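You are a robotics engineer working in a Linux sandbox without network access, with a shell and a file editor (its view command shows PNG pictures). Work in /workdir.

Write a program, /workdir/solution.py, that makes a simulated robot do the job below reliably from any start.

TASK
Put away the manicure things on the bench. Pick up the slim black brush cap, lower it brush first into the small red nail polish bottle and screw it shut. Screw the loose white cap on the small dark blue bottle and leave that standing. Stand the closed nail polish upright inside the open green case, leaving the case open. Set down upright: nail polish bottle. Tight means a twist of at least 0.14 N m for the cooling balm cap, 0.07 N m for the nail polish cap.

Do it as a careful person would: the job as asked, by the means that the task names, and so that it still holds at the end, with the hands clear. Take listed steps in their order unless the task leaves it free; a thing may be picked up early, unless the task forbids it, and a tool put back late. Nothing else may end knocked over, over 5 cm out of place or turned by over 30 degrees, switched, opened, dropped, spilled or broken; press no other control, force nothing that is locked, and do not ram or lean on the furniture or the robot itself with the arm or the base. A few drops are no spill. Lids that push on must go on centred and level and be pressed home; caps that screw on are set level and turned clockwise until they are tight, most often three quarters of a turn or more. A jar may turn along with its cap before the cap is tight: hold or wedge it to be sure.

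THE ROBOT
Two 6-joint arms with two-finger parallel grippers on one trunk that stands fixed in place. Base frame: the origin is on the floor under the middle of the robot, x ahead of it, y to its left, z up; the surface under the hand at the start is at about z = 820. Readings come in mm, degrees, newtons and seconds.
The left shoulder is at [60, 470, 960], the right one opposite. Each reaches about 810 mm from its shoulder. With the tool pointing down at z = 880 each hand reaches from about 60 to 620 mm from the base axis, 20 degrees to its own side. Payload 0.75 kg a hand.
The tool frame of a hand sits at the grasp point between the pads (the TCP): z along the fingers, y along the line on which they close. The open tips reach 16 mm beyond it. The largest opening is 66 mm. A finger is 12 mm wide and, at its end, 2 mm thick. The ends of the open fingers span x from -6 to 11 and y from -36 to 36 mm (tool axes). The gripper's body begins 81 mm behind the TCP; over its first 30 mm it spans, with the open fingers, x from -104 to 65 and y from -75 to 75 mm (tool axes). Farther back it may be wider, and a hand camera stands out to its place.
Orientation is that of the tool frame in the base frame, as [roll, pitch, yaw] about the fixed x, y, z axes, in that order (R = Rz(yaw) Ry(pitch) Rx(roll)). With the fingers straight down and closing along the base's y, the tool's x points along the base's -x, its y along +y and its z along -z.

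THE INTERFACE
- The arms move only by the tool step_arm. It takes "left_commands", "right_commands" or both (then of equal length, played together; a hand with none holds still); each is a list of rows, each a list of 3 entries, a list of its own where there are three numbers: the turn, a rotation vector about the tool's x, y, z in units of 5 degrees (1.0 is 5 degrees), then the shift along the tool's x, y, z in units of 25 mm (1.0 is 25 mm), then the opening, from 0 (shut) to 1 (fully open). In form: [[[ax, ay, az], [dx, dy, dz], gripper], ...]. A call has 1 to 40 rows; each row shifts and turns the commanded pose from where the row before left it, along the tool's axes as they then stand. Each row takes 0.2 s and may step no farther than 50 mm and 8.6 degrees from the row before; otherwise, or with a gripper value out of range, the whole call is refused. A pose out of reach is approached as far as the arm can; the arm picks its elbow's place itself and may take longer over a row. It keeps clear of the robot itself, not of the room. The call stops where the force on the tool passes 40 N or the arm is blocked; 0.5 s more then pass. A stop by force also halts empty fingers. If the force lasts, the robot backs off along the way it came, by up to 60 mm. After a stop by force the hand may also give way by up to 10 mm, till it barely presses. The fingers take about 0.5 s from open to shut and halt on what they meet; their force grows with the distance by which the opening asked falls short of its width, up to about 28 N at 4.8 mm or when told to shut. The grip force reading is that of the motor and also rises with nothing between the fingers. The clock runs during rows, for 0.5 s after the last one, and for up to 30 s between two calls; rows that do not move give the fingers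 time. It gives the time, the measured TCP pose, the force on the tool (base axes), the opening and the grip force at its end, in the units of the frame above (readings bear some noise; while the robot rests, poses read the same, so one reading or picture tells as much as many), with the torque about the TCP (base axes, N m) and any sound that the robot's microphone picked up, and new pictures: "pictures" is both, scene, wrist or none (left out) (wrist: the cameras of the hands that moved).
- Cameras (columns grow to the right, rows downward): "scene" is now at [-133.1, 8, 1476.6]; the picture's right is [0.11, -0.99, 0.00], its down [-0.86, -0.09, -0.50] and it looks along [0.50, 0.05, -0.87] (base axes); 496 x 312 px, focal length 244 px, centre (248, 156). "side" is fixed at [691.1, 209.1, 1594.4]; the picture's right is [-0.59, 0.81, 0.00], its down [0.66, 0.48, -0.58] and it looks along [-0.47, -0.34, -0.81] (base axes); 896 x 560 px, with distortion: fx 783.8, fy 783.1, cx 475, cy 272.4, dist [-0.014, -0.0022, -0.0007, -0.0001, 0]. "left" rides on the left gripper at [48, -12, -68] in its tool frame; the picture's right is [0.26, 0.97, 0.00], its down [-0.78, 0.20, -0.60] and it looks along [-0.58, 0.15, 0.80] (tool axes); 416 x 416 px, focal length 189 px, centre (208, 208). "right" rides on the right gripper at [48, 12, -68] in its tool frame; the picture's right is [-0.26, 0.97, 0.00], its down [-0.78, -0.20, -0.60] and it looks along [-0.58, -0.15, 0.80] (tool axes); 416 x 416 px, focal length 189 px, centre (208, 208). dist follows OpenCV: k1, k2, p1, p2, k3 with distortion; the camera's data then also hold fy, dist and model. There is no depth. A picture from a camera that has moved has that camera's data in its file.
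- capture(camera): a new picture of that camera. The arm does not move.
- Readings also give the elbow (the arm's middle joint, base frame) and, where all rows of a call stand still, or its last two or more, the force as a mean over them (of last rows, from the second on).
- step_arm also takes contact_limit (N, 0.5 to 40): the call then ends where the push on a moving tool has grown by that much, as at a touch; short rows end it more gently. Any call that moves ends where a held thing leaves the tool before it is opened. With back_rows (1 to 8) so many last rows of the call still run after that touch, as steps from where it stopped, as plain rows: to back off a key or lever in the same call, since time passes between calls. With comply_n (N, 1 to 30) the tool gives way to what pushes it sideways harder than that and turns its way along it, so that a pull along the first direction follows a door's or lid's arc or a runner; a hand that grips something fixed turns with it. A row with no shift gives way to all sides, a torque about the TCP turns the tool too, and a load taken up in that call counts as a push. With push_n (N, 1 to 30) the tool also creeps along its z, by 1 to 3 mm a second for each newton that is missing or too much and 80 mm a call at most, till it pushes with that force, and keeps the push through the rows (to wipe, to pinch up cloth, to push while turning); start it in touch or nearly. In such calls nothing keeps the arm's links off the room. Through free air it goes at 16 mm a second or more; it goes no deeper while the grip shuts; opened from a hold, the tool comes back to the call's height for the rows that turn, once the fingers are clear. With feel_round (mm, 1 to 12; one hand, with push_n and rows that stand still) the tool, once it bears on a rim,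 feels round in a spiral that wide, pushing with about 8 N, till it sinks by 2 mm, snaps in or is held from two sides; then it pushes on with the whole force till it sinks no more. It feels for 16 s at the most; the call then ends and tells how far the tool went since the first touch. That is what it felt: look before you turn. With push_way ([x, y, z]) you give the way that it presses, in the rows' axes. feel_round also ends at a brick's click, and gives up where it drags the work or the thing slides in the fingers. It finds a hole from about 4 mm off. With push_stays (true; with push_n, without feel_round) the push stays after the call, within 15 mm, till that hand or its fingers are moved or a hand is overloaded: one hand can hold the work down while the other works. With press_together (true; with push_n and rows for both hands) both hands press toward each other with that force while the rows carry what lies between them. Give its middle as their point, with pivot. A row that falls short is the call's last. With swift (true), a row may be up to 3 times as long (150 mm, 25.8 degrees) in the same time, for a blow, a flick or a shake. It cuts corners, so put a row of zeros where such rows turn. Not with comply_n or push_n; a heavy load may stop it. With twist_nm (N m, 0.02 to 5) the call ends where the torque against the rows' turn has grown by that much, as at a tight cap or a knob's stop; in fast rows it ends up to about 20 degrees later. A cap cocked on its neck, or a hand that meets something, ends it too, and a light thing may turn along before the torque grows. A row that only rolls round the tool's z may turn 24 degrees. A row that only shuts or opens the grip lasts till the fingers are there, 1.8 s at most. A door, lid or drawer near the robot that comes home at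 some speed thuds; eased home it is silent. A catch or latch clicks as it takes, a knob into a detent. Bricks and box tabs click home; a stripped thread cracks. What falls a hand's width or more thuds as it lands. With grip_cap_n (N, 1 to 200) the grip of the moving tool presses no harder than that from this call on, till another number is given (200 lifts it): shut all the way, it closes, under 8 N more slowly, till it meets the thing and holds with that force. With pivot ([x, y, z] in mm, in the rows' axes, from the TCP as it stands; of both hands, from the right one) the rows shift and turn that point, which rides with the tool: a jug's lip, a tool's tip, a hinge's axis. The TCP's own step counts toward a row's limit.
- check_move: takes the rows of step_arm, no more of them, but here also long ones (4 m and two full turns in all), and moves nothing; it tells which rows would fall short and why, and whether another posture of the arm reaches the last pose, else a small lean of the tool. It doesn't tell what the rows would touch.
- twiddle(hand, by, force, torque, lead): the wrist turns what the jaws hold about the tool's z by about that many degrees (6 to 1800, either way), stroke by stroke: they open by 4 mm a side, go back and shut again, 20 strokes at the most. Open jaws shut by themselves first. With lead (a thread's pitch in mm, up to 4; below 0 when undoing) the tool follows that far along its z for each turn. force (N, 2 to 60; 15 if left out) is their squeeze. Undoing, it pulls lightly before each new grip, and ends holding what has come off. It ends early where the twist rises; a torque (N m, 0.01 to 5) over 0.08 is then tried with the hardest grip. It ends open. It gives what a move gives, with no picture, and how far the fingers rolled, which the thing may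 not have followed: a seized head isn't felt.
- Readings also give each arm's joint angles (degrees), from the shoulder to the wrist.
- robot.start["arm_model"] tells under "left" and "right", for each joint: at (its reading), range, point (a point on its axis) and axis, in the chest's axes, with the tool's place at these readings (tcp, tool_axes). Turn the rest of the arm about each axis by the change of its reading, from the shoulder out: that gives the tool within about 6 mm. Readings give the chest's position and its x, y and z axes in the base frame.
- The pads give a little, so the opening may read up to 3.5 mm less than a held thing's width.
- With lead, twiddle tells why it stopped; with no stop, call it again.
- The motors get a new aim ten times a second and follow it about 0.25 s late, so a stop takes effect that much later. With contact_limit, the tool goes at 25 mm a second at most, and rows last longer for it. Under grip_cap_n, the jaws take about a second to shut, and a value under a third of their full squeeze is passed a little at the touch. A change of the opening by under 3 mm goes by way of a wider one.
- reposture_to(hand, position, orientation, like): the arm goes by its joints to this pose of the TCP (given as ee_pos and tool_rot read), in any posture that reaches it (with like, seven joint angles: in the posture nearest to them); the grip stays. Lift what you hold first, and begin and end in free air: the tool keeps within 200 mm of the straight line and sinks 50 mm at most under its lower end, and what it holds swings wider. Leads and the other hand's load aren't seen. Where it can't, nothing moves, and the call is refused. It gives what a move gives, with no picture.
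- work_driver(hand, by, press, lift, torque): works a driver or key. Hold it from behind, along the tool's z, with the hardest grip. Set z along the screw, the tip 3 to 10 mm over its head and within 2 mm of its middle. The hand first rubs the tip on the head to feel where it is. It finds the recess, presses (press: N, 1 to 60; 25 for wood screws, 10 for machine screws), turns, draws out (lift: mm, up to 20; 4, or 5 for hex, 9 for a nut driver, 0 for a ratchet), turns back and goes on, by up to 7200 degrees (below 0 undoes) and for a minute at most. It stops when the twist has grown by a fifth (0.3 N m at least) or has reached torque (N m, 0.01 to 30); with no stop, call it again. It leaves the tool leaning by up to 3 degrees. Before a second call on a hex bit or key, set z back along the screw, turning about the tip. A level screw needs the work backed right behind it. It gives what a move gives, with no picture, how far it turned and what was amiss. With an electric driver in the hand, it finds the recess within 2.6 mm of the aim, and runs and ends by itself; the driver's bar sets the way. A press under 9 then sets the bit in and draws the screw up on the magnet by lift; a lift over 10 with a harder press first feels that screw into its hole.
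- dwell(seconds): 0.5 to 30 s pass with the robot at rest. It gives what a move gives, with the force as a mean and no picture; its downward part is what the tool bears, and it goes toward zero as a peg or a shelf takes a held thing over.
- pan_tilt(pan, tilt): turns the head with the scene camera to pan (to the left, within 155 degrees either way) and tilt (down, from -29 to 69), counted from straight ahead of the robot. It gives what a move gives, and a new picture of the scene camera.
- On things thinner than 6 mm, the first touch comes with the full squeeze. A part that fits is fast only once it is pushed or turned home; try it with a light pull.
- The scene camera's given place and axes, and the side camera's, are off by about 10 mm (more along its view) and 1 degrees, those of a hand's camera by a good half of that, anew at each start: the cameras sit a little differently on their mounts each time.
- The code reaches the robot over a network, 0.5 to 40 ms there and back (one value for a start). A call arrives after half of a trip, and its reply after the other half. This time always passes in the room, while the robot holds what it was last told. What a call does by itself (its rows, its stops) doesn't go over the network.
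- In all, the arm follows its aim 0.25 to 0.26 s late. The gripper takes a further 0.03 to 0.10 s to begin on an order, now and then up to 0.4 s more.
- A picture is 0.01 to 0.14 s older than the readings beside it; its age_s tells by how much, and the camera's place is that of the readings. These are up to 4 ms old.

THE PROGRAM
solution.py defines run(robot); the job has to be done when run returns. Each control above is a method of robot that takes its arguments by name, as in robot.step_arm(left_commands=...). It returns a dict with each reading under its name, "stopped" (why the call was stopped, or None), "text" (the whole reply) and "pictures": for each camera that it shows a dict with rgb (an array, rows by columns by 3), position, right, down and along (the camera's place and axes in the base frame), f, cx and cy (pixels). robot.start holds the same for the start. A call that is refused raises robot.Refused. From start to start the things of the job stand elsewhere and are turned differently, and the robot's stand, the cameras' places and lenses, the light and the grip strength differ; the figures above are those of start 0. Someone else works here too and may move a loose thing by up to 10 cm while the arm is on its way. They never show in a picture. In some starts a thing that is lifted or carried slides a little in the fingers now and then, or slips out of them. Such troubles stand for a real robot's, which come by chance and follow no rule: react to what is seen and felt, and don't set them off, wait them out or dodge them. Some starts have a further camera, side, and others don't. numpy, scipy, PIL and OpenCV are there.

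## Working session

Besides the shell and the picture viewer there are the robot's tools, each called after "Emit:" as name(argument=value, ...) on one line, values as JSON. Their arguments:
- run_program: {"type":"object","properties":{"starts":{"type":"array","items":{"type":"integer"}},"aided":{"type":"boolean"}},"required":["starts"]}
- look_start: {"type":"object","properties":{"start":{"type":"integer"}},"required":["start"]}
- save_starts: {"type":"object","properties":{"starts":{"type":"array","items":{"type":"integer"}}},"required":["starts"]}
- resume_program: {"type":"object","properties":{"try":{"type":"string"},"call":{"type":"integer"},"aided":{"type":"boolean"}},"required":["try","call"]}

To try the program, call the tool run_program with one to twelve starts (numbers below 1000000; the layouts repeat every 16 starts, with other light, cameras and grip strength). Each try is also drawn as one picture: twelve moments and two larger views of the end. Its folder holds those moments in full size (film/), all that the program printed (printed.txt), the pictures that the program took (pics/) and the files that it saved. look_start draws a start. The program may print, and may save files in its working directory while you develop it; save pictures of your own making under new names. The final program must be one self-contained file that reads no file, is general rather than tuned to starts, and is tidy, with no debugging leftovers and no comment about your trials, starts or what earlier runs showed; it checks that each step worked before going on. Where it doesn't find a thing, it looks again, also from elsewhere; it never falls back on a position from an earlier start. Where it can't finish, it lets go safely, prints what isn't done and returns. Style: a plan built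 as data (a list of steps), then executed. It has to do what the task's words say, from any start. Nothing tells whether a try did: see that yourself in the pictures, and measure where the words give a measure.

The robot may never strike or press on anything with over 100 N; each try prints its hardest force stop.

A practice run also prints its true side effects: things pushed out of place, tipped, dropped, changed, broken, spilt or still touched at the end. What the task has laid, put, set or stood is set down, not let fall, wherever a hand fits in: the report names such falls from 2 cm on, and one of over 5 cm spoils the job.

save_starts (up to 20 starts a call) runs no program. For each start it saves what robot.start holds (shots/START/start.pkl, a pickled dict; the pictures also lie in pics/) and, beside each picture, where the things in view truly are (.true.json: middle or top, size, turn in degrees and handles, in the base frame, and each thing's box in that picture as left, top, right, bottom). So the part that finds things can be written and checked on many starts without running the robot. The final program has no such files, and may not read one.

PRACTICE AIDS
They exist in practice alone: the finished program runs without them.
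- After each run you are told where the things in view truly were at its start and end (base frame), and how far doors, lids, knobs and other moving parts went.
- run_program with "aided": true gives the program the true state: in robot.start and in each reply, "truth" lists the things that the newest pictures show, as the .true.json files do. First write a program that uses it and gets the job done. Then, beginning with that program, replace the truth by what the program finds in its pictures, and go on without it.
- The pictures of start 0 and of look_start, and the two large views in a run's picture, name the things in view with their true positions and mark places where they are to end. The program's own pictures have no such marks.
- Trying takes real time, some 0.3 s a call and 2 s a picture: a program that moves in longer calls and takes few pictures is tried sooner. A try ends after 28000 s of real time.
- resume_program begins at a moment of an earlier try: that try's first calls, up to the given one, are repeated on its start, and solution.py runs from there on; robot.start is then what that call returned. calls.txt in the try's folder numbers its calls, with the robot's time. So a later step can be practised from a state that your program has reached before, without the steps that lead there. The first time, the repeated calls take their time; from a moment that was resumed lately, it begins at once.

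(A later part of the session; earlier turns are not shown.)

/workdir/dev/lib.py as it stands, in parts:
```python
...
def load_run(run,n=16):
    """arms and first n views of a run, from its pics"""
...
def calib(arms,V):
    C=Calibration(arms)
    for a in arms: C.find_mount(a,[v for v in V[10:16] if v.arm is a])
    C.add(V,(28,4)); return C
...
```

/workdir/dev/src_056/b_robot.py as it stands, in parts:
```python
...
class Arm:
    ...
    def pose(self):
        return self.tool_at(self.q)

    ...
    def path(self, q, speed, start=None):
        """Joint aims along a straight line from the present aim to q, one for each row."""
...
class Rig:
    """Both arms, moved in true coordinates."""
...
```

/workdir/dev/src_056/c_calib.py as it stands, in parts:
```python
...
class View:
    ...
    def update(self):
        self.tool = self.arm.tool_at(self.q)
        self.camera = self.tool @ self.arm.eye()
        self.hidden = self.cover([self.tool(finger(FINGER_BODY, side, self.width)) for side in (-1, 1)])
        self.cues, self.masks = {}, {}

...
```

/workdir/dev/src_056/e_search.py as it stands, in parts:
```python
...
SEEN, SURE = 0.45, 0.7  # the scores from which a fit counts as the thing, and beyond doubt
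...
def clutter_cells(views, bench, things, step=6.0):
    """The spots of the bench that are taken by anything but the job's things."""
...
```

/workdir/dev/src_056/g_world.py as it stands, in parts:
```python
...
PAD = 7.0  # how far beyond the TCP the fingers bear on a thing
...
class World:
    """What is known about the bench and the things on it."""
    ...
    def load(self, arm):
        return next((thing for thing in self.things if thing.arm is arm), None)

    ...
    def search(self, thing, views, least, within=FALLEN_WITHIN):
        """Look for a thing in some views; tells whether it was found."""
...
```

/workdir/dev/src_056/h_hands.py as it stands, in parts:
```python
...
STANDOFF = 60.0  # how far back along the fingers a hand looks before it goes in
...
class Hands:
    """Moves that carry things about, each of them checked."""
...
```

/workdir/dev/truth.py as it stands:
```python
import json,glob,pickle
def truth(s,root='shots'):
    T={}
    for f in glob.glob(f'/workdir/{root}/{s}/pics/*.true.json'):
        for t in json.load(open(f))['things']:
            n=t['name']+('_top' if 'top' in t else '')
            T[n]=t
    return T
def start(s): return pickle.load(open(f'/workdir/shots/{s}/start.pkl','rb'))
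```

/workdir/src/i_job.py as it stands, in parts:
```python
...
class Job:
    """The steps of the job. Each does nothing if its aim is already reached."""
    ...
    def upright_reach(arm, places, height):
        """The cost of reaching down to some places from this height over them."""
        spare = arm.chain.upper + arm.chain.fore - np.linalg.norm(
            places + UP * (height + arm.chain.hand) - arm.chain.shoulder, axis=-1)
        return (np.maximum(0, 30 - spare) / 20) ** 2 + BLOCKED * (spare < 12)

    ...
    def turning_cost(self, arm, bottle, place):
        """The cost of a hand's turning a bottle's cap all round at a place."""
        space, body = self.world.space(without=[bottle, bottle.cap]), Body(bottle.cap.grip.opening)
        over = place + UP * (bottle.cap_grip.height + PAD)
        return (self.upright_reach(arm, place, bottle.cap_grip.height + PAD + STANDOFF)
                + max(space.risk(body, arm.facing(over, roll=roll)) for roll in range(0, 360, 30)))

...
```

View /workdir/runs/056_start133/film.png

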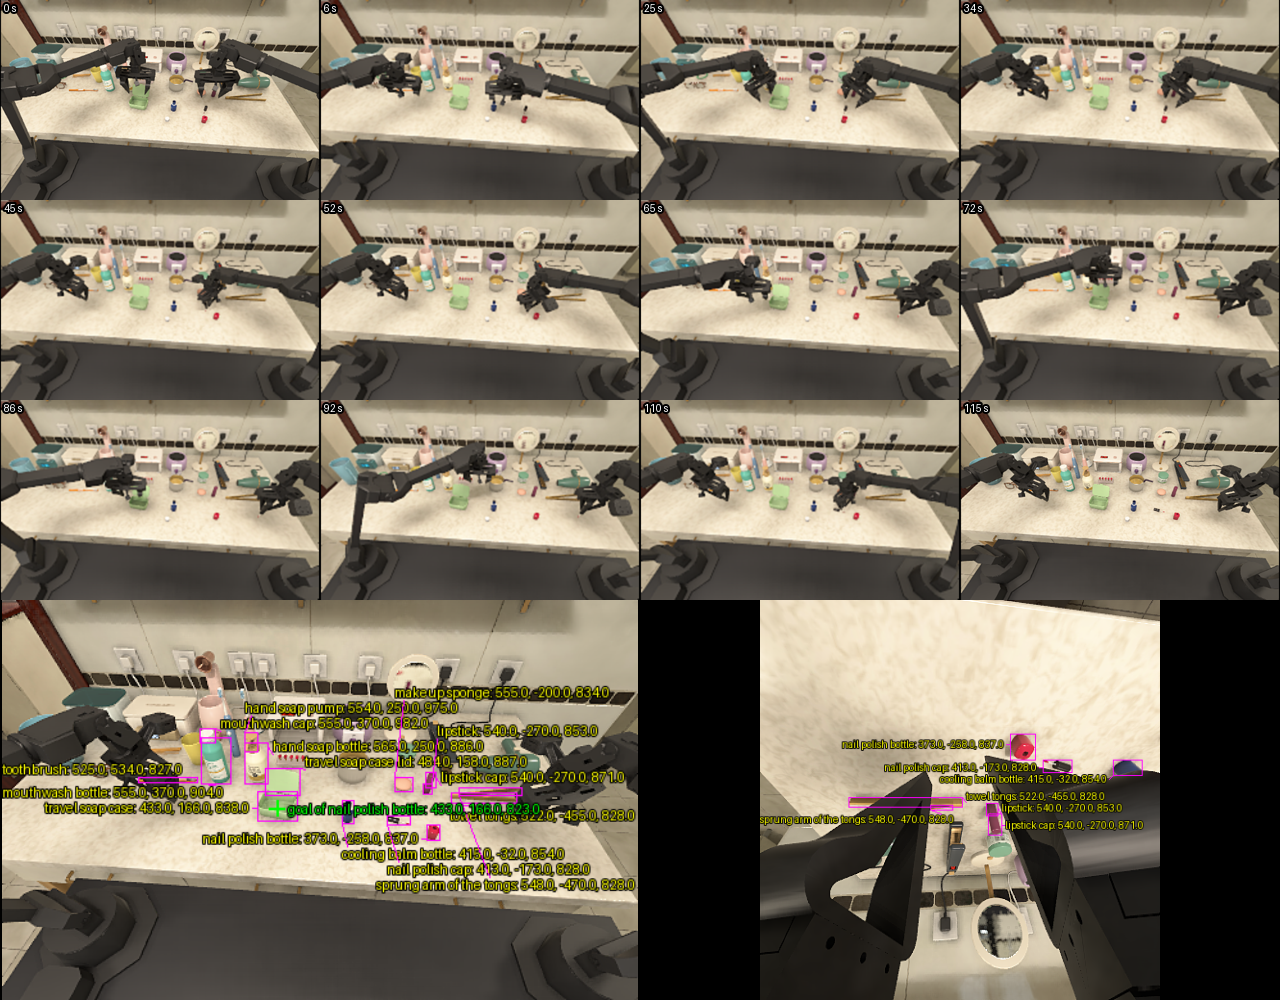

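```bash
cd /workdir; cat src/f_space.py src/g_world.py
```

```text
# ------------------------------------------------------------- keeping clear

LOW_CLUTTER, TALL_CLUTTER = 92.0, 185.0  # other things surely reach the first height and may reach the second


def box(x, y, z, step=12.0):
    """Points on the faces of a box."""
    axes = [np.linspace(low, high, int((high - low) / step) + 2) for low, high in (x, y, z)]
    grid = np.array(list(itertools.product(*axes)))
    return grid[np.any((grid == grid.min(0)) | (grid == grid.max(0)), 1)]


PALM = np.vstack([box((-106, -25), (-30, 30), (-124, -85)), box((-25, 25), (-75, 75), (-111, -81)),
                  box((33, 65), (-30, 30), (-111, -52)), box((-40, 40), (-40, 40), (-220, -111), 20)])
FINGER = np.vstack([subdivide([[tip, y * 2, 15.6], [x * 18, 4.5 + y * 17, -30], [x * 22, 6.5 + y * 35, -81]], 6)
                    for x, tip in ((-1, -1.8), (0, 3.1), (1, 8.1)) for y in (0, 1)])


class Body:
    """A hand and its load as points in the tool frame, with the gaps they keep to things and to the bench."""

    def __init__(self, width, load=np.zeros((0, 3))):
        fingers = np.vstack([finger(FINGER, side, width) for side in (-1, 1)])
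        self.points = np.vstack([PALM, fingers, load])
        self.gaps = np.r_[np.full(len(PALM), 11.0), 4.5 - fingers[:, 2] / 16, np.full(len(load), 4.0)]
        self.floors = np.r_[np.full(len(PALM), 10.0), np.full(len(fingers), 1.0), np.full(len(load), -9.0)]


class Space:
    """What a hand has to keep clear of: the bench, the clutter on it and some clouds of points."""

    def __init__(self, bench, clutter, clouds):
        self.bench, self.clutter, self.solids = bench, cKDTree(clutter), cKDTree(np.vstack(clouds))

    def risk(self, body, pose, comfort=14.0):
        """0 where a body has room, 1 where it barely has, BLOCKED or more where it may touch."""
        points = pose(body.points)
        heights = points[:, 2] - self.bench
        beside = self.clutter.query(points[:, :2], distance_upper_bound=40)[0] - body.gaps
        apart = self.solids.query(points, distance_upper_bound=40)[0] - body.gaps
        room = min(apart.min(), np.min(beside[heights < LOW_CLUTTER], initial=40))
        depth = max(-room, np.max(body.floors - heights))
        if depth > 0:
            return BLOCKED + depth
        lowest = np.min(heights[beside < 3], initial=TALL_CLUTTER)
        return max(0, 1 - room / comfort) ** 2 + 3 * np.sqrt((TALL_CLUTTER - lowest) / (TALL_CLUTTER - LOW_CLUTTER))

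    def room(self, places):
        """How far places on the bench lie from everything else."""
        low = self.solids.data[self.solids.data[:, 2] < self.bench + 110, :2]
        return cKDTree(np.vstack([low, self.clutter.data])).query(np.asarray(places)[..., :2])[0]


def cheapest(options, further, limit=BLOCKED):
    """Of (cost, option) pairs, the one that is cheapest once further(option) is added; or (limit, None)."""
    best = limit, None
    for cost, option in sorted(options, key=lambda pair: pair[0]):
        if cost >= best[0] - 0.03:
            break
        best = min(best, (cost + further(option), option), key=lambda pair: pair[0])
    return best


# ------------------------------------------------------ what is on the bench

OPEN, CAPPED, SCREWED, TIGHT = range(4)
MOVED_WITHIN, FALLEN_WITHIN = 130.0, 300.0  # how far a thing is looked for that was moved, or has fallen
SLIDE = 14.0  # how far a carried thing may slide down unnoticed
PAD = 7.0  # how far beyond the TCP the fingers bear on a thing
PLAY, LEAST_PLAY = 18.0, 10.0  # how much wider than a thing the fingers open

# The hands' places for a look over the whole bench: x, y of the left, y of the right.
SURVEY = [(310, (70, -320)), (310, (200, -200)), (310, (330, -70)), (410, (330, -90)), (410, (90, -300))]
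NEAR_SURVEY = [(240, (290, -90)), (240, (90, -290))]


class Grip(collections.namedtuple("Grip", "height width square play", defaults=[False, PLAY])):
    """Where the fingers take a thing: the height on its axis, the width there, and whether it has flats."""

    @property
    def opening(self):
        return self.width + self.play


class Thing:
    """One of the job's things. It rests at a pose, or an arm holds it, or it is lost from sight.

    Shared are the heights of a low and a high grip, at which two hands can hold it at once.
    It is awkward once no hand could get at it, and strayed once it has left the fingers by itself.
    """

    def __init__(self, name, shape, grip=None, shared=()):
        self.name, self.shape, self.grip = name, shape, grip
        self.shared = [grip._replace(height=height) for height in shared]
        self.home = self.rest = self.arm = self.in_hand = self.held_at = None
        self.lost, self.awkward, self.strayed = True, False, False

    @property
    def pose(self):
        return self.arm.pose @ self.in_hand if self.arm else self.rest

    @property
    def middle(self):
        return self.pose(self.shape.middle)

    @property
    def upright(self):
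        return self.pose.R[2, 2] > 0.95

    @property
    def grips(self):
        return [self.grip]

    @property
    def held_crosswise(self):
        return bool(self.arm) and self.in_hand.R[2, 2] > -0.5

    @property
    def pad_height(self):
        """The height on its axis at which the pads bear on it."""
        return self.in_hand.inverse()(UP * PAD)[2]

    @property
    def squared(self):
        """Its pose as the pads line it up: midway between them and parallel to them."""
        held, height, flat = self.in_hand, self.pad_height, np.array([1, 0, 1])
        R = swing(held.R[:, 2], held.R[:, 2] * flat) @ held.R
        return self.arm.pose @ Pose(held(UP * height) * flat - R[:, 2] * height, R)

    def hand_to(self, arm, pose=None, grip=None):
        """Note that an arm holds it from now on, or that none does."""
        self.rest, self.held_at = pose or self.pose, grip or self.held_at
        self.arm, self.in_hand = arm, arm and arm.pose.inverse() @ self.rest


class Bottle(Thing):
    """A bottle, which takes in its cap once that is on. Seats: the heights of the cap's foot, loose and screwed."""

    def __init__(self, name, shape, grip, shared, cap, seats, torque):
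        super().__init__(name, shape, grip, shared)
        self.bare, self.cap, self.seats, self.torque = shape, cap, seats, torque
        self.reach_stage(OPEN)

    def reach_stage(self, stage):
        self.stage, self.seat = stage, self.seats[stage >= SCREWED]
        self.shape = self.bare.topped(self.cap.shape, self.seat) if stage > OPEN else self.bare
        self.cap_grip = self.cap.grip._replace(height=self.cap.grip.height + self.seat)

    @property
    def grips(self):
        return [self.grip] + [self.cap_grip] * (self.stage >= SCREWED)

    @property
    def held_by_cap(self):
        return bool(self.arm) and self.held_at.width == self.cap.grip.width

    def leave_cap(self):
        """Note that the hand holds only the cap, and that the bottle has to be looked for."""
        self.cap.hand_to(self.arm, self.pose @ Pose(UP * self.seat), self.cap.grip)
        self.hand_to(None)
        self.reach_stage(OPEN)
        self.lost = True


class World:
    """What is known about the bench and the things on it."""

    def __init__(self, rig):
        self.rig = rig
        brush = Thing("brush cap", BRUSH, Grip(45, 14.6), (33, 56))
        cap = Thing("white cap", BALM_CAP, Grip(11, 22.9), (6, 14))
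        self.polish = Bottle("nail polish", POLISH, Grip(16, 26.2, square=True), (12, 27), brush, (10.0, 8.0), 0.07)
        self.balm = Bottle("blue bottle", BALM, Grip(21, 31.2), (16, 31), cap, (56.3, 53.0), 0.14)
        self.case = Thing("green case", CASE)
        self.z, self.clutter, self.surveys = BENCH_ABOUT, None, 0

    @property
    def things(self):
        bottles = [self.polish, self.balm]
        return bottles + [bottle.cap for bottle in bottles if bottle.stage == OPEN] + [self.case]

    @property
    def placed(self):
        return [thing for thing in self.things if thing.pose]

    def load(self, arm):
        return next((thing for thing in self.things if thing.arm is arm), None)

    def body(self, arm):
        thing = self.load(arm)
        if not thing:
            return Body(max(arm.width, arm.grip))
        points = thing.pose(thing.shape.points[::5])
        return Body(arm.width, arm.pose.inverse()(np.vstack([points, points - UP * SLIDE])))

    def space(self, arm=None, without=(), more=()):
        """The obstacles, less some things; for an arm, with the other hand and less its own load."""
        clouds = [thing.pose(thing.shape.points) for thing in self.placed
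                  if thing not in without and not (arm and thing.arm is arm)]
        if arm:
            other = self.rig.other(arm)
            clouds.append(other.pose(Body(other.width).points))
        return Space(self.z, self.clutter, clouds + list(more))

    def look(self, arm):
        other = self.rig.other(arm)
        return self.rig.look(arm).behind([other.pose(finger(FINGER_BODY, side, other.width)) for side in (-1, 1)])

    def survey(self, arms, stops=NEAR_SURVEY + SURVEY):
        """Look over the bench with some hands, each time from other places."""
        views, tilted = [], turn([0, -20, 0]) @ DOWN
        shift = yaw(137 * self.surveys)[:, 0] * 30 * bool(self.surveys)
        self.surveys += 1
        for arm in arms:
            arm.grip = arm.grip if self.load(arm) else FULL_OPEN
        for x, y in stops:
            self.rig.move({arm: Pose(shift + [x, y[arm.side < 0], self.z + 210], tilted) for arm in arms}, 170, 2)
            views += [self.rig.look(arm) for arm in arms]
        return views

    def calibrate(self):
        """Fit the arms' errors to pictures from many postures, and find everything in the same pictures."""
        views, close = self.survey(self.rig.arms, SURVEY), []
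        for roll, width in ((-100, FULL_OPEN), (0, 45), (100, FULL_OPEN)):
            for arm in self.rig.arms:
                arm.grip = width
            self.rig.move({arm: arm.facing([350, 200 * arm.side, self.z + 160], roll=-arm.side * roll)
                           for arm in self.rig.arms}, 170, 2)
            close += [self.rig.look(arm) for arm in self.rig.arms]
        calibration = Calibration(self.rig.arms)
        for arm in self.rig.arms:
            arm.align([view for view in views + close if view.arm is arm])
            calibration.find_mount(arm, [view for view in close if view.arm is arm])
        calibration.add(views + close, (28, 4))
        self.z = calibration.z
        views += close
        for _ in range(3):
            if all([self.search(thing, views, SEEN) for thing in self.things if thing.lost]):
                self.clutter = clutter_cells(views, self.z, self.things)
                return
            views += self.survey(self.rig.arms)
        raise Trouble("not all the things are to be seen")

    def views_of(self, thing, views):
        """The views, with whatever stands before the thing counted as hidden."""
        def nearer(view):
            return [other.pose(points) for other in self.placed for points, _ in other.shape.parts
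                    if other is not thing and not other.lost
                    and norm(other.pose(points.mean(0)) - view.camera.p) < norm(thing.middle - view.camera.p)]
        return [view.behind(nearer(view)) for view in views]

    def confirm(self, thing, views):
        """Fit a resting thing anew; it is lost if the views show it neither there nor nearby."""
        was, middle = thing.pose, thing.middle
        angles = (0, 180) if not thing.upright else (0, -30, 30) if thing.shape.period == 90 else (0,)
        starts = [Pose(middle, yaw(angle) @ was.R) @ Pose(-thing.shape.middle) for angle in angles]
        pose, score = best_fit(thing.shape, self.views_of(thing, views), starts, ON_BENCH)
        thing.rest, thing.lost = (was, True) if score < SEEN else (pose, False)
        if score < SURE:
            self.search(thing, views, max(SURE, score + 0.15), MOVED_WITHIN)
        if thing.lost or norm(thing.middle - middle) > 12 or thing.pose.R[:, 2] @ was.R[:, 2] < 0.8:
            raise Trouble(f"the {thing.name} is not as it was")
        return norm(thing.middle - middle)

    def confirm_held(self, thing, views):
        """Fit anew how a thing sits in the fingers: as it was gripped, or slid, unless the views show otherwise."""
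        thing.hand_to(thing.arm, thing.squared)
        tool, views = thing.arm.pose, self.views_of(thing, views)
        way = tool.R[:, 2] if thing.held_crosswise else -thing.pose.R[:, 2]
        room = np.clip(thing.shape.height - thing.pad_height, 1, 36)
        starts = [thing.pose.shifted(way * slide) for slide in np.arange(0, room, 7)]
        pose, score = best_fit(thing.shape, views, starts, [3, 0.7, 5, 1, 5, 3], tool.R, tie=0.1)
        if score < 0.8:
            self.check_swing(thing, views, starts[:3], max(SEEN, score + 0.2))
        if score < 0.75 * SEEN or not thing.arm.holds(thing.held_at):
            raise Trouble(f"the {thing.name} can't be made out in the fingers")
        moved = pose(thing.shape.middle) - thing.middle
        slide = moved @ way * (abs(moved @ way) > 2.8)
        if abs((moved - slide * way) @ tool.R[:, 2]) < 2.8:
            plain = thing.pose.shifted(way * slide)
            pose = fit_shape(thing.shape, views, plain, [3, 0.7, 0, 1, 5, 3], (7, 4, 2), tool.R)[0]
            if norm(pose.p - plain.p) < 2.2 and angle_between(pose.R[:, 2], plain.R[:, 2]) < 6:
                aside = fit_shape(thing.shape, views, plain, [3, 0.5, 2, 0, 0, 0], (7, 4, 2), tool.R)[0].p - plain.p
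                pose = plain.shifted(tool.R[:, 0] * np.clip(aside @ tool.R[:, 0], -2, 2))
        thing.hand_to(thing.arm, pose)

    @staticmethod
    def check_swing(thing, views, starts, least):
        """Note it as a trouble if the views show that a thing has swung between the pads."""
        pads = thing.arm.pose @ Pose(UP * PAD)
        swings = [pads @ Pose(R=turn([0, angle, 0])) @ pads.inverse() for angle in (18, -18, 36, -36, 54, -54)]
        pose, score = best_fit(thing.shape, views, [swung @ start for start in starts for swung in swings],
                               [5, 0.7, 5, 1, 10, 3], pads.R)
        if score > least:
            thing.hand_to(thing.arm, pose)
            raise Trouble(f"the {thing.name} has swung in the fingers")

    def confirm_pair(self, bottle, views):
        """Fit a bottle and the cap held over it. A second view is first shifted to agree on the bottle's place."""
        cap = bottle.cap
        self.confirm_held(cap, views)
        self.confirm(bottle, views[:1])
        if len(views) > 1:
            pose, score = fit_shape(bottle.shape, self.views_of(bottle, views[1:]), bottle.pose, [2, 2, 2, 0, 0, 0])
            if score > SURE:
                views[1].camera = views[1].camera.shifted(bottle.pose.p - pose.p)
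                cap.hand_to(cap.arm, fit_shape(cap.shape, self.views_of(cap, views), cap.pose,
                                               [3, 0.5, 3, 0, 0, 0], (5, 3, 2), cap.arm.pose.R)[0])

    def locate(self, shape, views, near, within):
        """The pose and score of a shape that stands or lies near a pose, or anywhere."""
        standing = find(shape, views, self.z, False, near and near.p, within)
        if standing[1] >= SURE or shape is CASE:
            return standing
        return better(standing, find(shape, views, self.z, True, near and near.p, within))

    def recognise(self, bottle, views):
        """Tell anew whether a resting bottle has its cap on, by which of its two shapes fits the views better."""
        bare, capped = (self.locate(shape, views, bottle.pose, FALLEN_WITHIN)[1]
                        for shape in (bottle.bare, bottle.bare.topped(bottle.cap.shape, bottle.seat)))
        if bottle.stage > OPEN and bare > max(SURE, capped + 0.12):
            bottle.reach_stage(OPEN)
            bottle.cap.lost = True
        elif bottle.stage == OPEN and capped > max(SURE, bare + 0.05):
            bottle.reach_stage(CAPPED)

    def find_all(self, views):
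        """Find anew whatever no hand holds."""
        for bottle in (self.polish, self.balm):
            if not bottle.arm and not bottle.cap.arm:
                self.recognise(bottle, views)
        for thing in self.things:
            if not thing.arm:
                self.search(thing, views, *((SEEN, FALLEN_WITHIN) if thing.lost else (SURE, MOVED_WITHIN)))

    def search(self, thing, views, least, within=FALLEN_WITHIN):
        """Look for a thing in some views; tells whether it was found."""
        pose, score = self.locate(thing.shape, views, thing.pose, within)
        if score >= least:
            thing.rest, thing.lost = thing.shape.turned_like(pose, thing.pose or pose), False
            if thing.home is None or thing.upright and not thing.held_at:
                thing.home = pose.p
        return score >= least
```

```bash
cd /workdir; cat dev/a23.py; cat dev/lib.py; cat dev/mk.sh; cat dev/trace.py; cat dev/a71.py
```

```text
from lib import *
import os
for run in sys.argv[1:]:
    f='/workdir/v/c_%s.pkl'%run; arms,V=load_run(run)
    if not os.path.exists(f): C=calib(arms,V); pickle.dump(([a.errors for a in arms],C.z),open(f,'wb'))
    E,z=pickle.load(open(f,'rb'))
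    for a,e in zip(arms,E): a.errors=e
    for v in V: v.update()
    out=[]; t=time.time()
    for sh in (POLISH,BALM,BRUSH,BALM_CAP,CASE):
        p,s=find(sh,V,z); out.append('%s %.2f'%(p and p.p[:2].round(),s))
    print(run,*out,round(bearing(p.R[:,0])),'%.1fs'%(time.time()-t))
import glob,pickle,sys,time,json
sys.path.insert(0,'/workdir/dev')
for _f in sorted(glob.glob('/workdir/src/*.py')): exec(compile(open(_f).read(),_f,'exec'))
np.set_printoptions(precision=2,suppress=True,linewidth=170)
def load003(s):
    L=pickle.load(open(f'/workdir/runs/003_start{s}/log.pkl','rb')); arms={h:Arm(h,L[0]['r']) for h in HANDS}; Vs=[]
    for l in L[1:]:
        for h in HANDS:
            if h in l['r']['pictures']:
                arms[h].read(l['r']); v=View(arms[h],l['r']['pictures'][h]); v.tag=l['tag']; Vs.append(v)
    return arms,Vs
from truth import truth
def calibrated(s):
    arms,Vs=load003(s); E,z=pickle.load(open(f'/workdir/dev/cal{s}.pkl','rb'))
    for h in HANDS: arms[h].errors=E[h]
    for v in Vs: v.update()
    return arms,Vs,z
def crop(v,P,half=24,out=240,marks=()):
    c=v.project(P); k=out/(2*half); M=np.array([[k,0,out/2-k*c[0]],[0,k,out/2-k*c[1]]])
    im=cv2.warpAffine(np.uint8(np.clip(v.rgb*215,0,255)),M,(out,out),flags=cv2.INTER_CUBIC)
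    for pts,col in marks:
        for u in np.atleast_2d(pts): cv2.circle(im,tuple(np.round((M@[*u,1])*4).astype(int)),4,col,-1,cv2.LINE_AA,2)
    return im
def sheet(ims,n,name='/workdir/v/a.png'):
    ims=ims+[ims[0]*0]*(-len(ims)%n); cv2.imwrite(name,np.vstack([np.hstack(ims[i:i+n]) for i in range(0,len(ims),n)])[...,::-1])
def case_view(t):
    im,p,R,hid,f,c=t; v=View.__new__(View); v.f=f; v.centre=c; v.rgb=np.float32(im)/160; v.size=np.array(im.shape[1::-1])
    v.grey=v.rgb.mean(2); v.smooth=cv2.GaussianBlur(v.rgb,(0,0),0.8); v.camera=Pose(p,R); v.hidden=np.unpackbits(hid)[:v.grey.size].reshape(v.grey.shape)>0; v.cues={}; v.masks={}; v.glare=np.float32(np.all(v.rgb>=v.rgb.max((0,1))-0.025,-1))
    return v
def cases(pattern,name=None):
    for f in sorted(glob.glob('/workdir/runs/'+pattern+'/cases.pkl')):
        for c in pickle.load(open(f,'rb')):
            if name is None or c['name']==name:
                c['run']=f.split('/')[-2]; yield c
def load_run(run,n=16):
    """arms and first n views of a run, from its pics"""
    d='/workdir/runs/'+run+'/pics/'; st=pickle.load(open('/workdir/shots/0/start.pkl','rb'))
    def pic(f):
        j=json.load(open(f[:-4]+'.json')); j['rgb']=cv2.imread(f)[...,::-1]; return j
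    arms={h:Arm(h,st) for h in HANDS}; V=[]
    for k,f in enumerate([f for f in sorted(glob.glob(d+'*.png')) if f.split('/')[-1][:3]!='000' and '.' not in f.split('/')[-1][:-4]][:n]):
        j=pic(f); a=arms[f.split('_')[-1][:-4]]
        cam=Pose(j['position'],Rotation.from_matrix(np.c_[j['right'],j['down'],j['along']]).as_matrix())
        a.q=a.chain.inverse(cam@a.mount.inverse()); a.width=45 if k in(12,13) else 66; V.append(View(a,j))
    return list(arms.values()),V
def calib(arms,V):
    C=Calibration(arms)
    for a in arms: C.find_mount(a,[v for v in V[10:16] if v.arm is a])
    C.add(V,(28,4)); return C
def scatter(x,y,c=None,title='',size=330):
    im=np.full((size,size,3),255,np.uint8); x,y=np.asarray(x),np.asarray(y); X=abs(x).max()*1.05; Y=abs(y).max()*1.05
    cv2.line(im,(size//2,0),(size//2,size),(200,)*3); cv2.line(im,(0,size//2),(size,size//2),(200,)*3)
    col=[(255,0,0),(0,150,0),(0,0,255),(200,150,0),(200,0,200),(0,0,0)]
    for i,(a,b) in enumerate(zip(x,y)): cv2.circle(im,(int(size/2*(1+a/X)),int(size/2*(1-b/Y))),1,col[int(c[i])%6 if c is not None else 5],-1)
    cv2.putText(im,'%s X%.2f Y%.2f'%(title,X,Y),(2,12),0,.42,(0,0,0),1); cv2.rectangle(im,(0,0),(size-1,size-1),(0,0,0)); return im
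#!/bin/bash
# build a traced development version: mk.sh [attempts] [state] [extra file]
cd /workdir; (cat src/*.py; cat dev/trace.py; echo "ATTEMPTS=${1:-4}"; if [ -n "$2" ]; then echo "STATE='/workdir/runs/$2.pkl'"; else echo "STATE=None"; fi; [ -n "$3" ] && cat $3) > solution.py; python3 -m py_compile solution.py
# ---- dev harness: tracing, pictures, resume states
import pickle,time,sys,traceback
np.set_printoptions(precision=1,suppress=True,linewidth=200)
class Proxy:
    def __init__(s,r,n=0): s.r=r; s.n=n; s.start=r.start; s.Refused=r.Refused; s.last=r.start; s.truth={}; s.see(r.start)
    def see(s,rep):
        for t in rep.get('truth',[]):
            if 'centre' in t:
                o=s.truth.get(t['name'])
                if o and 'tooth' not in t['name'] and sum(u['name']==t['name'] for u in rep['truth'])==1 and 'tip' not in t['name'] and not t['name'].startswith(('nail polish','cooling')) and (norm(np.subtract(t['centre'],o['centre']))>1.5 or abs(wrap(t.get('yaw',0)-o.get('yaw',0)))>2): log('MOVED',t['name'],o['centre'],t['centre'])
                s.truth[t['name']]=t
    def __getattr__(s,k):
        f=getattr(s.r,k)
        def g(**kw):
            s.n+=1; rep=f(**kw); s.see(rep)
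            if 'clock' in rep: s.last=rep
            for l in rep['text'].split('\n'):
                if 'sound' in l.lower() or 'heard' in l.lower(): log('SOUND',l[:120])
            if rep.get('stopped'): log('STOP',rep['stopped'][:150])
            return rep
        return g
LOG=open('log.txt','w'); PICS=[]; G={}; VIEWS=[]
def log(*a,loud=False):
    P=G.get('P'); t='[%d %.0fs]'%(P.n,P.last.get('clock',0)) if P else ''
    print(t,*a,file=LOG,flush=True)
    if loud: print(t,*a)
TN={'nail polish':'nail polish bottle','blue bottle':'cooling balm bottle','brush cap':'nail polish cap','white cap':'cooling balm cap','green case':'travel soap case'}
def desc(th):
    z=G['job'].world.z; p=th.pose; t=G['P'].truth.get(TN[th.name]); h=getattr(th,'bare',th.shape).height/2 if th.grip else 18
    s='%s %s tilt%.1f'%(th.name,p.p-[0,0,z],angle_between(p.R[:,2],UP))
    if th.arm: s+=' inhand%s a%.1f w%.1f'%(th.in_hand(UP*th.held_at.height)-[0,0,7] if th.held_at else '',angle_between(th.in_hand.R[:,2],-UP),th.arm.width)
    if t: s+=' | err%s tilt%s yaw%s'%(p(UP*h)-t['centre']-G.get('off',0),t['tilt'],t['yaw'])
    return s
def crop(v,P,half,out=200,marks=()):
    c=v.project(P); k=out/(2*half); M=np.array([[k,0,out/2-k*c[0]],[0,k,out/2-k*c[1]]])
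    im=cv2.warpAffine(np.uint8(np.clip(v.rgb*215,0,255)),M,(out,out),flags=cv2.INTER_CUBIC)
    for pts,col in marks:
        for u in np.atleast_2d(pts):
            if len(u): cv2.circle(im,tuple(np.round((M@[*u,1])*4).astype(int)),3,col,-1,cv2.LINE_AA,2)
    return im
def shot(th,views,tag):
    for v in views:
        S=Sighting(th.shape,th.pose,v,2); m=abs(S.misfit(th.pose))<1; d=max((th.middle-v.camera.p)@v.camera.R[:,2],30)
        im=crop(v,th.middle,max(th.shape.height*.8,32)*189/d,200,[(S.edges[m],(0,255,0)),(S.edges[~m],(255,0,0))])[::-1,::-1].copy()
        cv2.putText(im,'%d %s %s'%(G['P'].n,v.arm.hand[0],tag),(2,12),0,.42,(255,0,255),1); PICS.append(im)
def wrapm(cls,name,after):
    f=getattr(cls,name)
    def g(self,*a,**k):
        t=time.process_time(); ok=False; r=None
        try: r=f(self,*a,**k); ok=True; return r
        finally: after(self,a,k,r,ok,time.process_time()-t)
    setattr(cls,name,g)
_bf=best_fit
def best_fit(*a,**k):
    r=_bf(*a,**k); G['score']=r[1]; G.setdefault('scores',[]).append(round(r[1],2)); return r
CASES=[]
def _pre(name):
    f=getattr(World,name)
    def g(self,th,views):
        t=G['P'].truth.get(TN[th.name])
        CASES.append(dict(n=G['P'].n,name=th.name,stage=getattr(th,'stage',0),p=th.pose.p,R=th.pose.R,tool=th.arm and (th.arm.pose.p,th.arm.pose.R),truth=t,off=G.get('off',0),z=self.z,
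            views=[(np.uint8(np.clip(v.rgb*160,0,255)),v.camera.p,v.camera.R,np.packbits(v.hidden),v.f,v.centre) for v in self.views_of(th,views)]))
        return f(self,th,views)
    setattr(World,name,g)
_pre('confirm'); _pre('confirm_held')
def _c(self,a,k,r,ok,t): log(' fit %.2f'%G['score'],desc(a[0]),'' if ok else 'FAIL'); shot(a[0],a[1],'%.2f'%G['score'])
wrapm(World,'confirm',_c); wrapm(World,'confirm_held',_c)
wrapm(World,'search',lambda s,a,k,r,ok,t:log(' search',r,len(a[1]),desc(a[0]) if a[0].pose else a[0].name))
def _g(g): return g and '%s lean%.0f q6 %.0f h%.0f'%(g.arm.hand,angle_between(g.tool.R[:,2],-UP),G['q'](g),g.grip.height)
def _p(s,a,k,r,ok,t): G['q']=lambda g:g.arm.joints_for(a[0].pose@g.tool)[5]; log(' plan',a[0].name,_g(r),r and r.grip.play,'%.1fs'%t)
wrapm(Hands,'plan_pick',_p)
def _a(a): return '%s %s q6 %.0f F%s w%.1f'%(a.hand[0],a.pose.p-[0,0,G['job'].world.z],a.q[5],a.force.round(0),a.width)
wrapm(Hands,'travel',lambda s,a,k,r,ok,t:log('  travel',_a(a[0]),'off',a[0].pose.p-a[1].p,'%.1fs'%t))
wrapm(Rig,'settle',lambda s,a,k,r,ok,t:log('  settle',_a(a[0]),'off',a[0].pose(a[4] if len(a)>4 else (0,0,0))-a[1](a[4] if len(a)>4 else (0,0,0))))
wrapm(Rig,'set_grip',lambda s,a,k,r,ok,t:log('  grip',_a(a[0])))
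def _tw(s,a,k,r,ok,t):
    if a[1]>2: log('  twist %.0f'%a[1],_a(a[0]),'T %.2f'%a[0].torque)
    else: G.setdefault('tq',[]).append('%.0f'%(100*a[0].torque))
wrapm(Rig,'twist',_tw)
wrapm(Job,'turn_tight',lambda s,a,k,r,ok,t:log('  tight',r,_a(a[1]),' '.join(G.pop('tq',[])),[G['P'].truth.get(TN[x.name],{}).get('yaw') for x in (a[0],a[0].cap)]))
wrapm(Job,'enter',lambda s,a,k,r,ok,t:log('  enter',r,a[0].name[0],a[2],'at',a[0].cap.arm.pose.R.T@(a[0].cap.pose.p-a[0].pose(UP*a[0].bare.height)),_a(a[0].cap.arm)))
wrapm(Job,'try_thread',lambda s,a,k,r,ok,t:log('  thread',ok,G['scores'][-2:]))
wrapm(Hands,'plan_meeting',lambda s,a,k,r,ok,t:log(' meeting',r and r[0].p,'%.1fs'%t))
wrapm(Hands,'lower',lambda s,a,k,r,ok,t:log('  lower',r,'foot %.1f'%(a[0].pose.p[2]-a[1][2]),_a(a[0].arm) if a[0].arm else ''))
def save(job):
    P=job.rig.robot; job.rig.robot=None
    import io
    class Pk(pickle.Pickler):
        def persistent_id(self,o):
            if type(o) is Tone: return [k for k,v in globals().items() if v is o][0]
            if isinstance(o,type) and globals().get(o.__name__) is o and o.__module__==Pose.__module__: return o.__name__
    Pk(open('state_%d.pkl'%P.n,'wb')).dump((job,G.get('off',0))); job.rig.robot=P
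def load(path):
    class Up(pickle.Unpickler):
        def persistent_load(self,k): return globals()[k]
    return Up(open(path,'rb')).load()
def finish():
    if PICS:
        for i in range(0,len(PICS),40):
            ims=PICS[i:i+40]; ims=ims+[ims[0]*0]*(-len(ims)%8); cv2.imwrite('sheet%d.png'%(i//40),np.vstack([np.hstack(ims[j:j+8]) for j in range(0,len(ims),8)])[...,::-1])
    pickle.dump(CASES,open('cases.pkl','wb'))
def _cal(s,a,k,r,ok,t):
    P=G['P']; e=[th.pose.p[:2]-P.truth[TN[th.name]]['centre'][:2] for th in s.placed if TN[th.name] in P.truth]
    if e: G['off']=np.r_[np.median(e,0),s.z-820]
    log('z %.1f'%s.z,G.get('off'),'%.0fs'%t)
wrapm(World,'calibrate',_cal)
def rel():
    T=G['P'].truth; f=lambda c,b:'%.0f'%((T[b]['yaw']-T[c]['yaw'])%360) if c in T and b in T else '-'
    return 'rel '+f('nail polish cap','nail polish bottle')+' '+f('cooling balm cap','cooling balm bottle')
def traced(words,step):
    def g(job,*a):
        G['n0']=G['P'].n; G['words']=words
        if G.get('saved')!=G['P'].n and job.world.clutter is not None: save(job); G['saved']=G['P'].n
        try: step(job,*a)
        except Trouble as t: log('TROUBLE',words,':',t); raise
        finally:
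            if G['n0']!=G['P'].n: log('== (from %d)'%G['n0'],words,rel())
    return g
PLAN=[(w,traced(w,s),*b) for w,s,*b in PLAN]
_run=run; _Job=Job
def run(robot):
    global Job,TRIES_IN_ALL
    TRIES_IN_ALL=ATTEMPTS
    P=G['P']=Proxy(robot,int(STATE.split('_')[-1][:-4]) if STATE else 0)
    def make(r):
        global Job
        Job=_Job
        if STATE:
            job,G['off']=load(STATE); job.rig.robot=P
            for a in job.rig.arms: a.read(robot.start); a.unmet=np.zeros(6)
            new=World(job.rig); w=job.world
            for o,n in zip((w.polish,w.balm,w.case,w.polish.cap,w.balm.cap),(new.polish,new.balm,new.case,new.polish.cap,new.balm.cap)):
                o.shared=n.shared
                for k,v in n.__dict__.items(): o.__dict__.setdefault(k,v)
        else: job=Job(P)
        G['job']=job; return job
    Job=make
    try: _run(P)
    except Exception: log(traceback.format_exc()[-700:],loud=True)
    finally: finish()
wrapm(Job,'move_aside',lambda s,a,k,r,ok,t:log('  aside',a[0].name,r))
wrapm(Job,'regrip',lambda s,a,k,r,ok,t:log('  regrip',ok))
def _pp(s,a,k,r,ok,t):
    if ok:
        b=a[0]; c=b.cap; T=G['P'].truth; R=c.arm.pose.R; e=(c.pose.p-b.pose(UP*b.bare.height))@R
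        tr=(np.subtract(T[TN[c.name]]['centre'],T[TN[b.name]]['centre'])*[1,1,0]@R)[:2] if TN[c.name] in T and TN[b.name] in T else ''
        log('  pair',c.name[0],e,tr)
wrapm(World,'confirm_pair',_pp)
REST={}
wrapm(Thing,'hand_to',lambda s,a,k,r,ok,t:REST.pop(s.name,None))
def _nudges(s,a,k,r,ok,t):
    if 'job' not in G: return
    now={u['name']:u for u in G['P'].newest if 'centre' in u}
    for th in G['job'].world.things:
        u=now.get(TN[th.name])
        if u and not th.arm:
            o=REST.get(th.name)
            if o and norm(np.subtract(u['centre'],o[0]))>3: log('MOVED (resting)',th.name,'since',o[1],o[0],u['centre'])
            REST[th.name]=(u['centre'],G['P'].n)
wrapm(Rig,'look',_nudges)
_see=Proxy.see
def see(s,rep): s.newest=rep.get('truth',[]); _see(s,rep)
Proxy.see=see
_move=Rig.move
def move(s,goals,*a,**k):
    for arm,p in goals.items():
        ang=norm(turn_of(arm.pose.R.T@p.R))
        if ang>22 and min(p.p[2],arm.pose.p[2])<820+150: log('MOVED unchecked swing %.0f'%ang,arm.hand,sys._getframe(1).f_code.co_name,arm.pose.p,p.p)
    return _move(s,goals,*a,**k)
Rig.move=move
from lib import *
import os,types
run='051_start116'; arms,V=load_run(run); f='/workdir/v/c_%s.pkl'%run
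if not os.path.exists(f): C=calib(arms,V); pickle.dump(([a.errors for a in arms],C.z),open(f,'wb'))
E,z=pickle.load(open(f,'rb'))
for a,e in zip(arms,E): a.errors=e
def view(n,w):
    p='/workdir/runs/%s/pics/%s'%(run,n); j=json.load(open(p+'.json')); j['rgb']=cv2.imread(p+'.png')[...,::-1]
    a=arms[n.endswith('right')]; a.q=a.joints_by(camera_pose(j)); a.width=w; return View(a,j)
w=World(None); w.z=z; b=w.polish; b.reach_stage(TIGHT); w.balm.reach_stage(TIGHT)
b.rest,s=find(b.shape,[view('165_right',33)],z,False,None,300); print('set down',b.rest.p,bearing(b.rest.R[:,0]),s)
w.balm.rest,s=find(w.balm.shape,[view('292_right',50)],z,False,None,300); w.balm.lost=False; print('blue',w.balm.rest.p,s)
first=b.rest; v=view('295_left',33); _bf=best_fit
def best_fit(*a,**k):
    r=_bf(*a,**k); print('   fit',r[0].p,'%.0f %.2f'%(bearing(r[0].R[:,0]),r[1])); return r
for k in range(4):
  for sh in ((0,0,0),(3,3,0),(-4,-4,0)):
    b.rest=first.shifted(sh)@Pose(R=yaw(90*k)); b.lost=False; was=b.rest
    try: d=w.confirm(b,[v])
    except Trouble as t: d=str(t)
    print(k,sh,'moved',d,'turned %.0f'%norm(turn_of(was.R.T@b.rest.R)))
```

```bash
cd /workdir; cat src/e_search.py; cat > dev/a74.py <<'E'
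from lib import *
import os,types
run=sys.argv[1]; arms,V=load_run(run); f='/workdir/v/c_%s.pkl'%run
if not os.path.exists(f): C=calib(arms,V); pickle.dump(([a.errors for a in arms],C.z),open(f,'wb'))
E,z=pickle.load(open(f,'rb'))
for a,e in zip(arms,E): a.errors=e
for v in V: v.update()
rig=Rig.__new__(Rig); rig.arms=arms
J=Job.__new__(Job); J.rig=rig; w=J.world=World(rig); J.hands=Hands(rig,w); w.z=z
for t in w.things: print(t.name,w.search(t,V,SEEN),t.pose.p)
w.clutter=clutter_cells(V,z,w.things)
b=w.polish
for a in arms:
    print(a.hand,'cost at moved place',J.turning_cost(a,b,np.array([373,-258,z])), J.upright_reach(a,np.array([373,-258,z]),b.cap_grip.height+PAD+STANDOFF))
im=np.full((500,1200,3),255,np.uint8)
px=lambda p:(int(600-p[1]),int(700-p[0]))
for c in w.clutter: cv2.circle(im,px(c),2,(0,0,0),-1)
for t in w.things:
    for p in t.pose(t.shape.points): cv2.circle(im,px(p),1,(0,160,0),-1)
for x in range(300,560,10):
    for y in range(-400,401,10):
        c=min(J.turning_cost(a,b,np.array([x,y,z])) for a in arms if J.upright_reach(a,np.array([x,y,z]),120)<10) if any(J.upright_reach(a,np.array([x,y,z]),120)<10 for a in arms) else 99
        cv2.circle(im,px((x,y)),2,(255,0,0) if c<1.2 else (0,165,255) if c<10 else (0,0,255),-1)
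cv2.circle(im,px((373,-258)),13,(255,0,255),2); cv2.circle(im,px((373,-258)),110,(255,0,255),1)
cv2.imwrite('/workdir/v/a.png',im)
E
cd dev; time python3 a74.py 056_start133
```

```text
# ------------------------------------------------------- searching the bench

ON_BENCH = [10, 10, 0, 0, 0, 15]  # how far a resting thing's fit may shift and turn
SEEN, SURE = 0.45, 0.7  # the scores from which a fit counts as the thing, and beyond doubt


def best_views(views, point, count=4):
    """The nearest views that show a point."""
    showing = [view for view in views if view.sees(point) and view.shows(view.project([point]))[0]]
    return sorted(showing, key=lambda view: norm(view.camera.p - point))[:count]


def likely_places(views, tone, size, z):
    """Places on the level z where the views agree on a blob of this tone and size, best first."""
    corner, cells, step = np.array([200.0, -500.0]), (334, 160), 3.0
    votes, seen = np.zeros((2,) + cells, np.float32)
    for view in views:
        blob, hidden, near = view.from_above([view.blobs(tone), view.hidden], corner, cells, z, step)
        votes += blob * near
        seen += near * (1 - hidden)
    votes /= np.maximum(seen, 1)
    fine, middle, wide = (cv2.GaussianBlur(votes, (0, 0), size / step * scale) for scale in (0.5, 1.3, 3.5))
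    blobs = fine - middle
    rows, columns = np.nonzero((blobs == cv2.dilate(blobs, np.ones((7, 7)))) & (blobs > 0.02) & (wide < 0.3))
    order = np.argsort(-(blobs * seen / (seen + 2))[rows, columns])
    return [np.r_[corner + step * np.array([columns[i], rows[i]]), z] for i in order]


def overlap_fits(shape, views, rests):
    """Shift each resting pose to where its outline holds most of its colour and least else; best first."""
    steps = np.linspace(-0.7, 0.7, 7) * shape.radius
    starts = [rest.shifted([x, y, 0]) for rest in rests for x in steps for y in steps]
    parts = [points[::7] for points, tone in shape.parts if tone is shape.parts[0][1]]
    gains = np.zeros(len(starts))
    for view in views:
        worth = ((2 * view.blobs(shape.parts[0][1]) - 1) * ~view.hidden)[::4, ::4]
        weight = norm(view.camera.p - rests[0](shape.middle)) ** 2
        for i, start in enumerate(starts):
            inside = np.zeros(worth.shape, np.uint8)
            for points in parts:
                cv2.fillConvexPoly(inside, cv2.convexHull(np.int32(view.project(start(points)) * 4)), 1, shift=4)
            gains[i] += weight * np.sum(worth * inside)
    gains = gains.reshape(len(rests), -1)
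    return [starts[i * gains.shape[1] + gains[i].argmax()] for i in np.argsort(-gains.max(1))]


def find(shape, views, bench, fallen, near, within):
    """Search some views for a shape that stands on the bench, or lies on it; gives its pose and score."""
    core, tone = shape.parts[0]
    middle = UP * (core[:, 2].min() + core[:, 2].max()) / 2
    if fallen:
        rests = [Pose(UP * shape.radius, yaw(angle) @ turn([0, 90, 0])) for angle in range(0, 360, 20)]
    else:
        rests = [Pose(R=yaw(angle)) for angle in range(0, shape.period, 15)]
    level = rests[0](middle)[2] * (1 + tone.either_way)
    places = likely_places(views, tone, shape.radius, bench + level)
    places = [place for place in places if near is None or norm((place - near)[:2]) < within]
    best = None, 0.0
    for place in places[:5]:
        nearest = best_views(views, place)
        starts = [rest.shifted(np.r_[(place - rest(middle))[:2], bench]) for rest in rests]
        if len(starts) > 6 and nearest:
            starts = overlap_fits(shape, nearest, starts)[:4]
        fits = [fit_shape(shape, nearest[:3], start, ON_BENCH, (7, 4)) for start in starts]
        fit = fit_shape(shape, nearest, better(*fits)[0], ON_BENCH, (3, 2))
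        best = better(best, fit)
        if best[1] > SURE:
            break
    return best


def clutter_cells(views, bench, things, step=6.0):
    """The spots of the bench that are taken by anything but the job's things."""
    corner, cells = np.array([280.0, -500.0]), (168, 72)
    bare, seen = np.zeros((2,) + cells)
    for view in views:
        known = view.hidden | view.cover([thing.pose(thing.shape.points) for thing in things])
        known = cv2.dilate(np.uint8(known), np.ones((5, 5)))
        plain = cv2.morphologyEx(np.uint8((view.grey > 0.72) & (view.tint < 0.12) & (view.rough < 0.08)),
                                 cv2.MORPH_OPEN, np.ones((7, 7)))
        plain, known, near = view.from_above([plain, known], corner, cells, bench + 3, step)
        bare += plain * near * (known == 0)
        seen += near * (known == 0)
    taken = np.uint8((seen >= 2) & (bare < np.minimum(1.5, 0.3 * seen)))
    count, labels = cv2.connectedComponents(taken)
    own = cKDTree(np.vstack([thing.pose(thing.shape.points)[:, :2] for thing in things]))
    patches = [corner + step * np.argwhere(labels == label)[:, ::-1] for label in range(1, count)]
    patches = [patch for patch in patches if len(patch) >= 6 and own.query(patch)[0].max() > 48]
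    spots = np.vstack(patches + [corner])
    return spots[own.query(spots)[0] > 16]
nail polish True [ 347.47 -187.55  820.9 ]
blue bottle True [412.56 -26.19 820.9 ]
brush cap True [ 400.26 -194.8   820.9 ]
white cap True [336.92   4.5  820.9 ]
green case True [428.24 172.22 820.9 ]
left cost at moved place 152.81845286153634 150.90079299731676
right cost at moved place 1.9176598642195934 0.0
real	0m15.564s
user	0m16.111s
sys	0m0.228s
```

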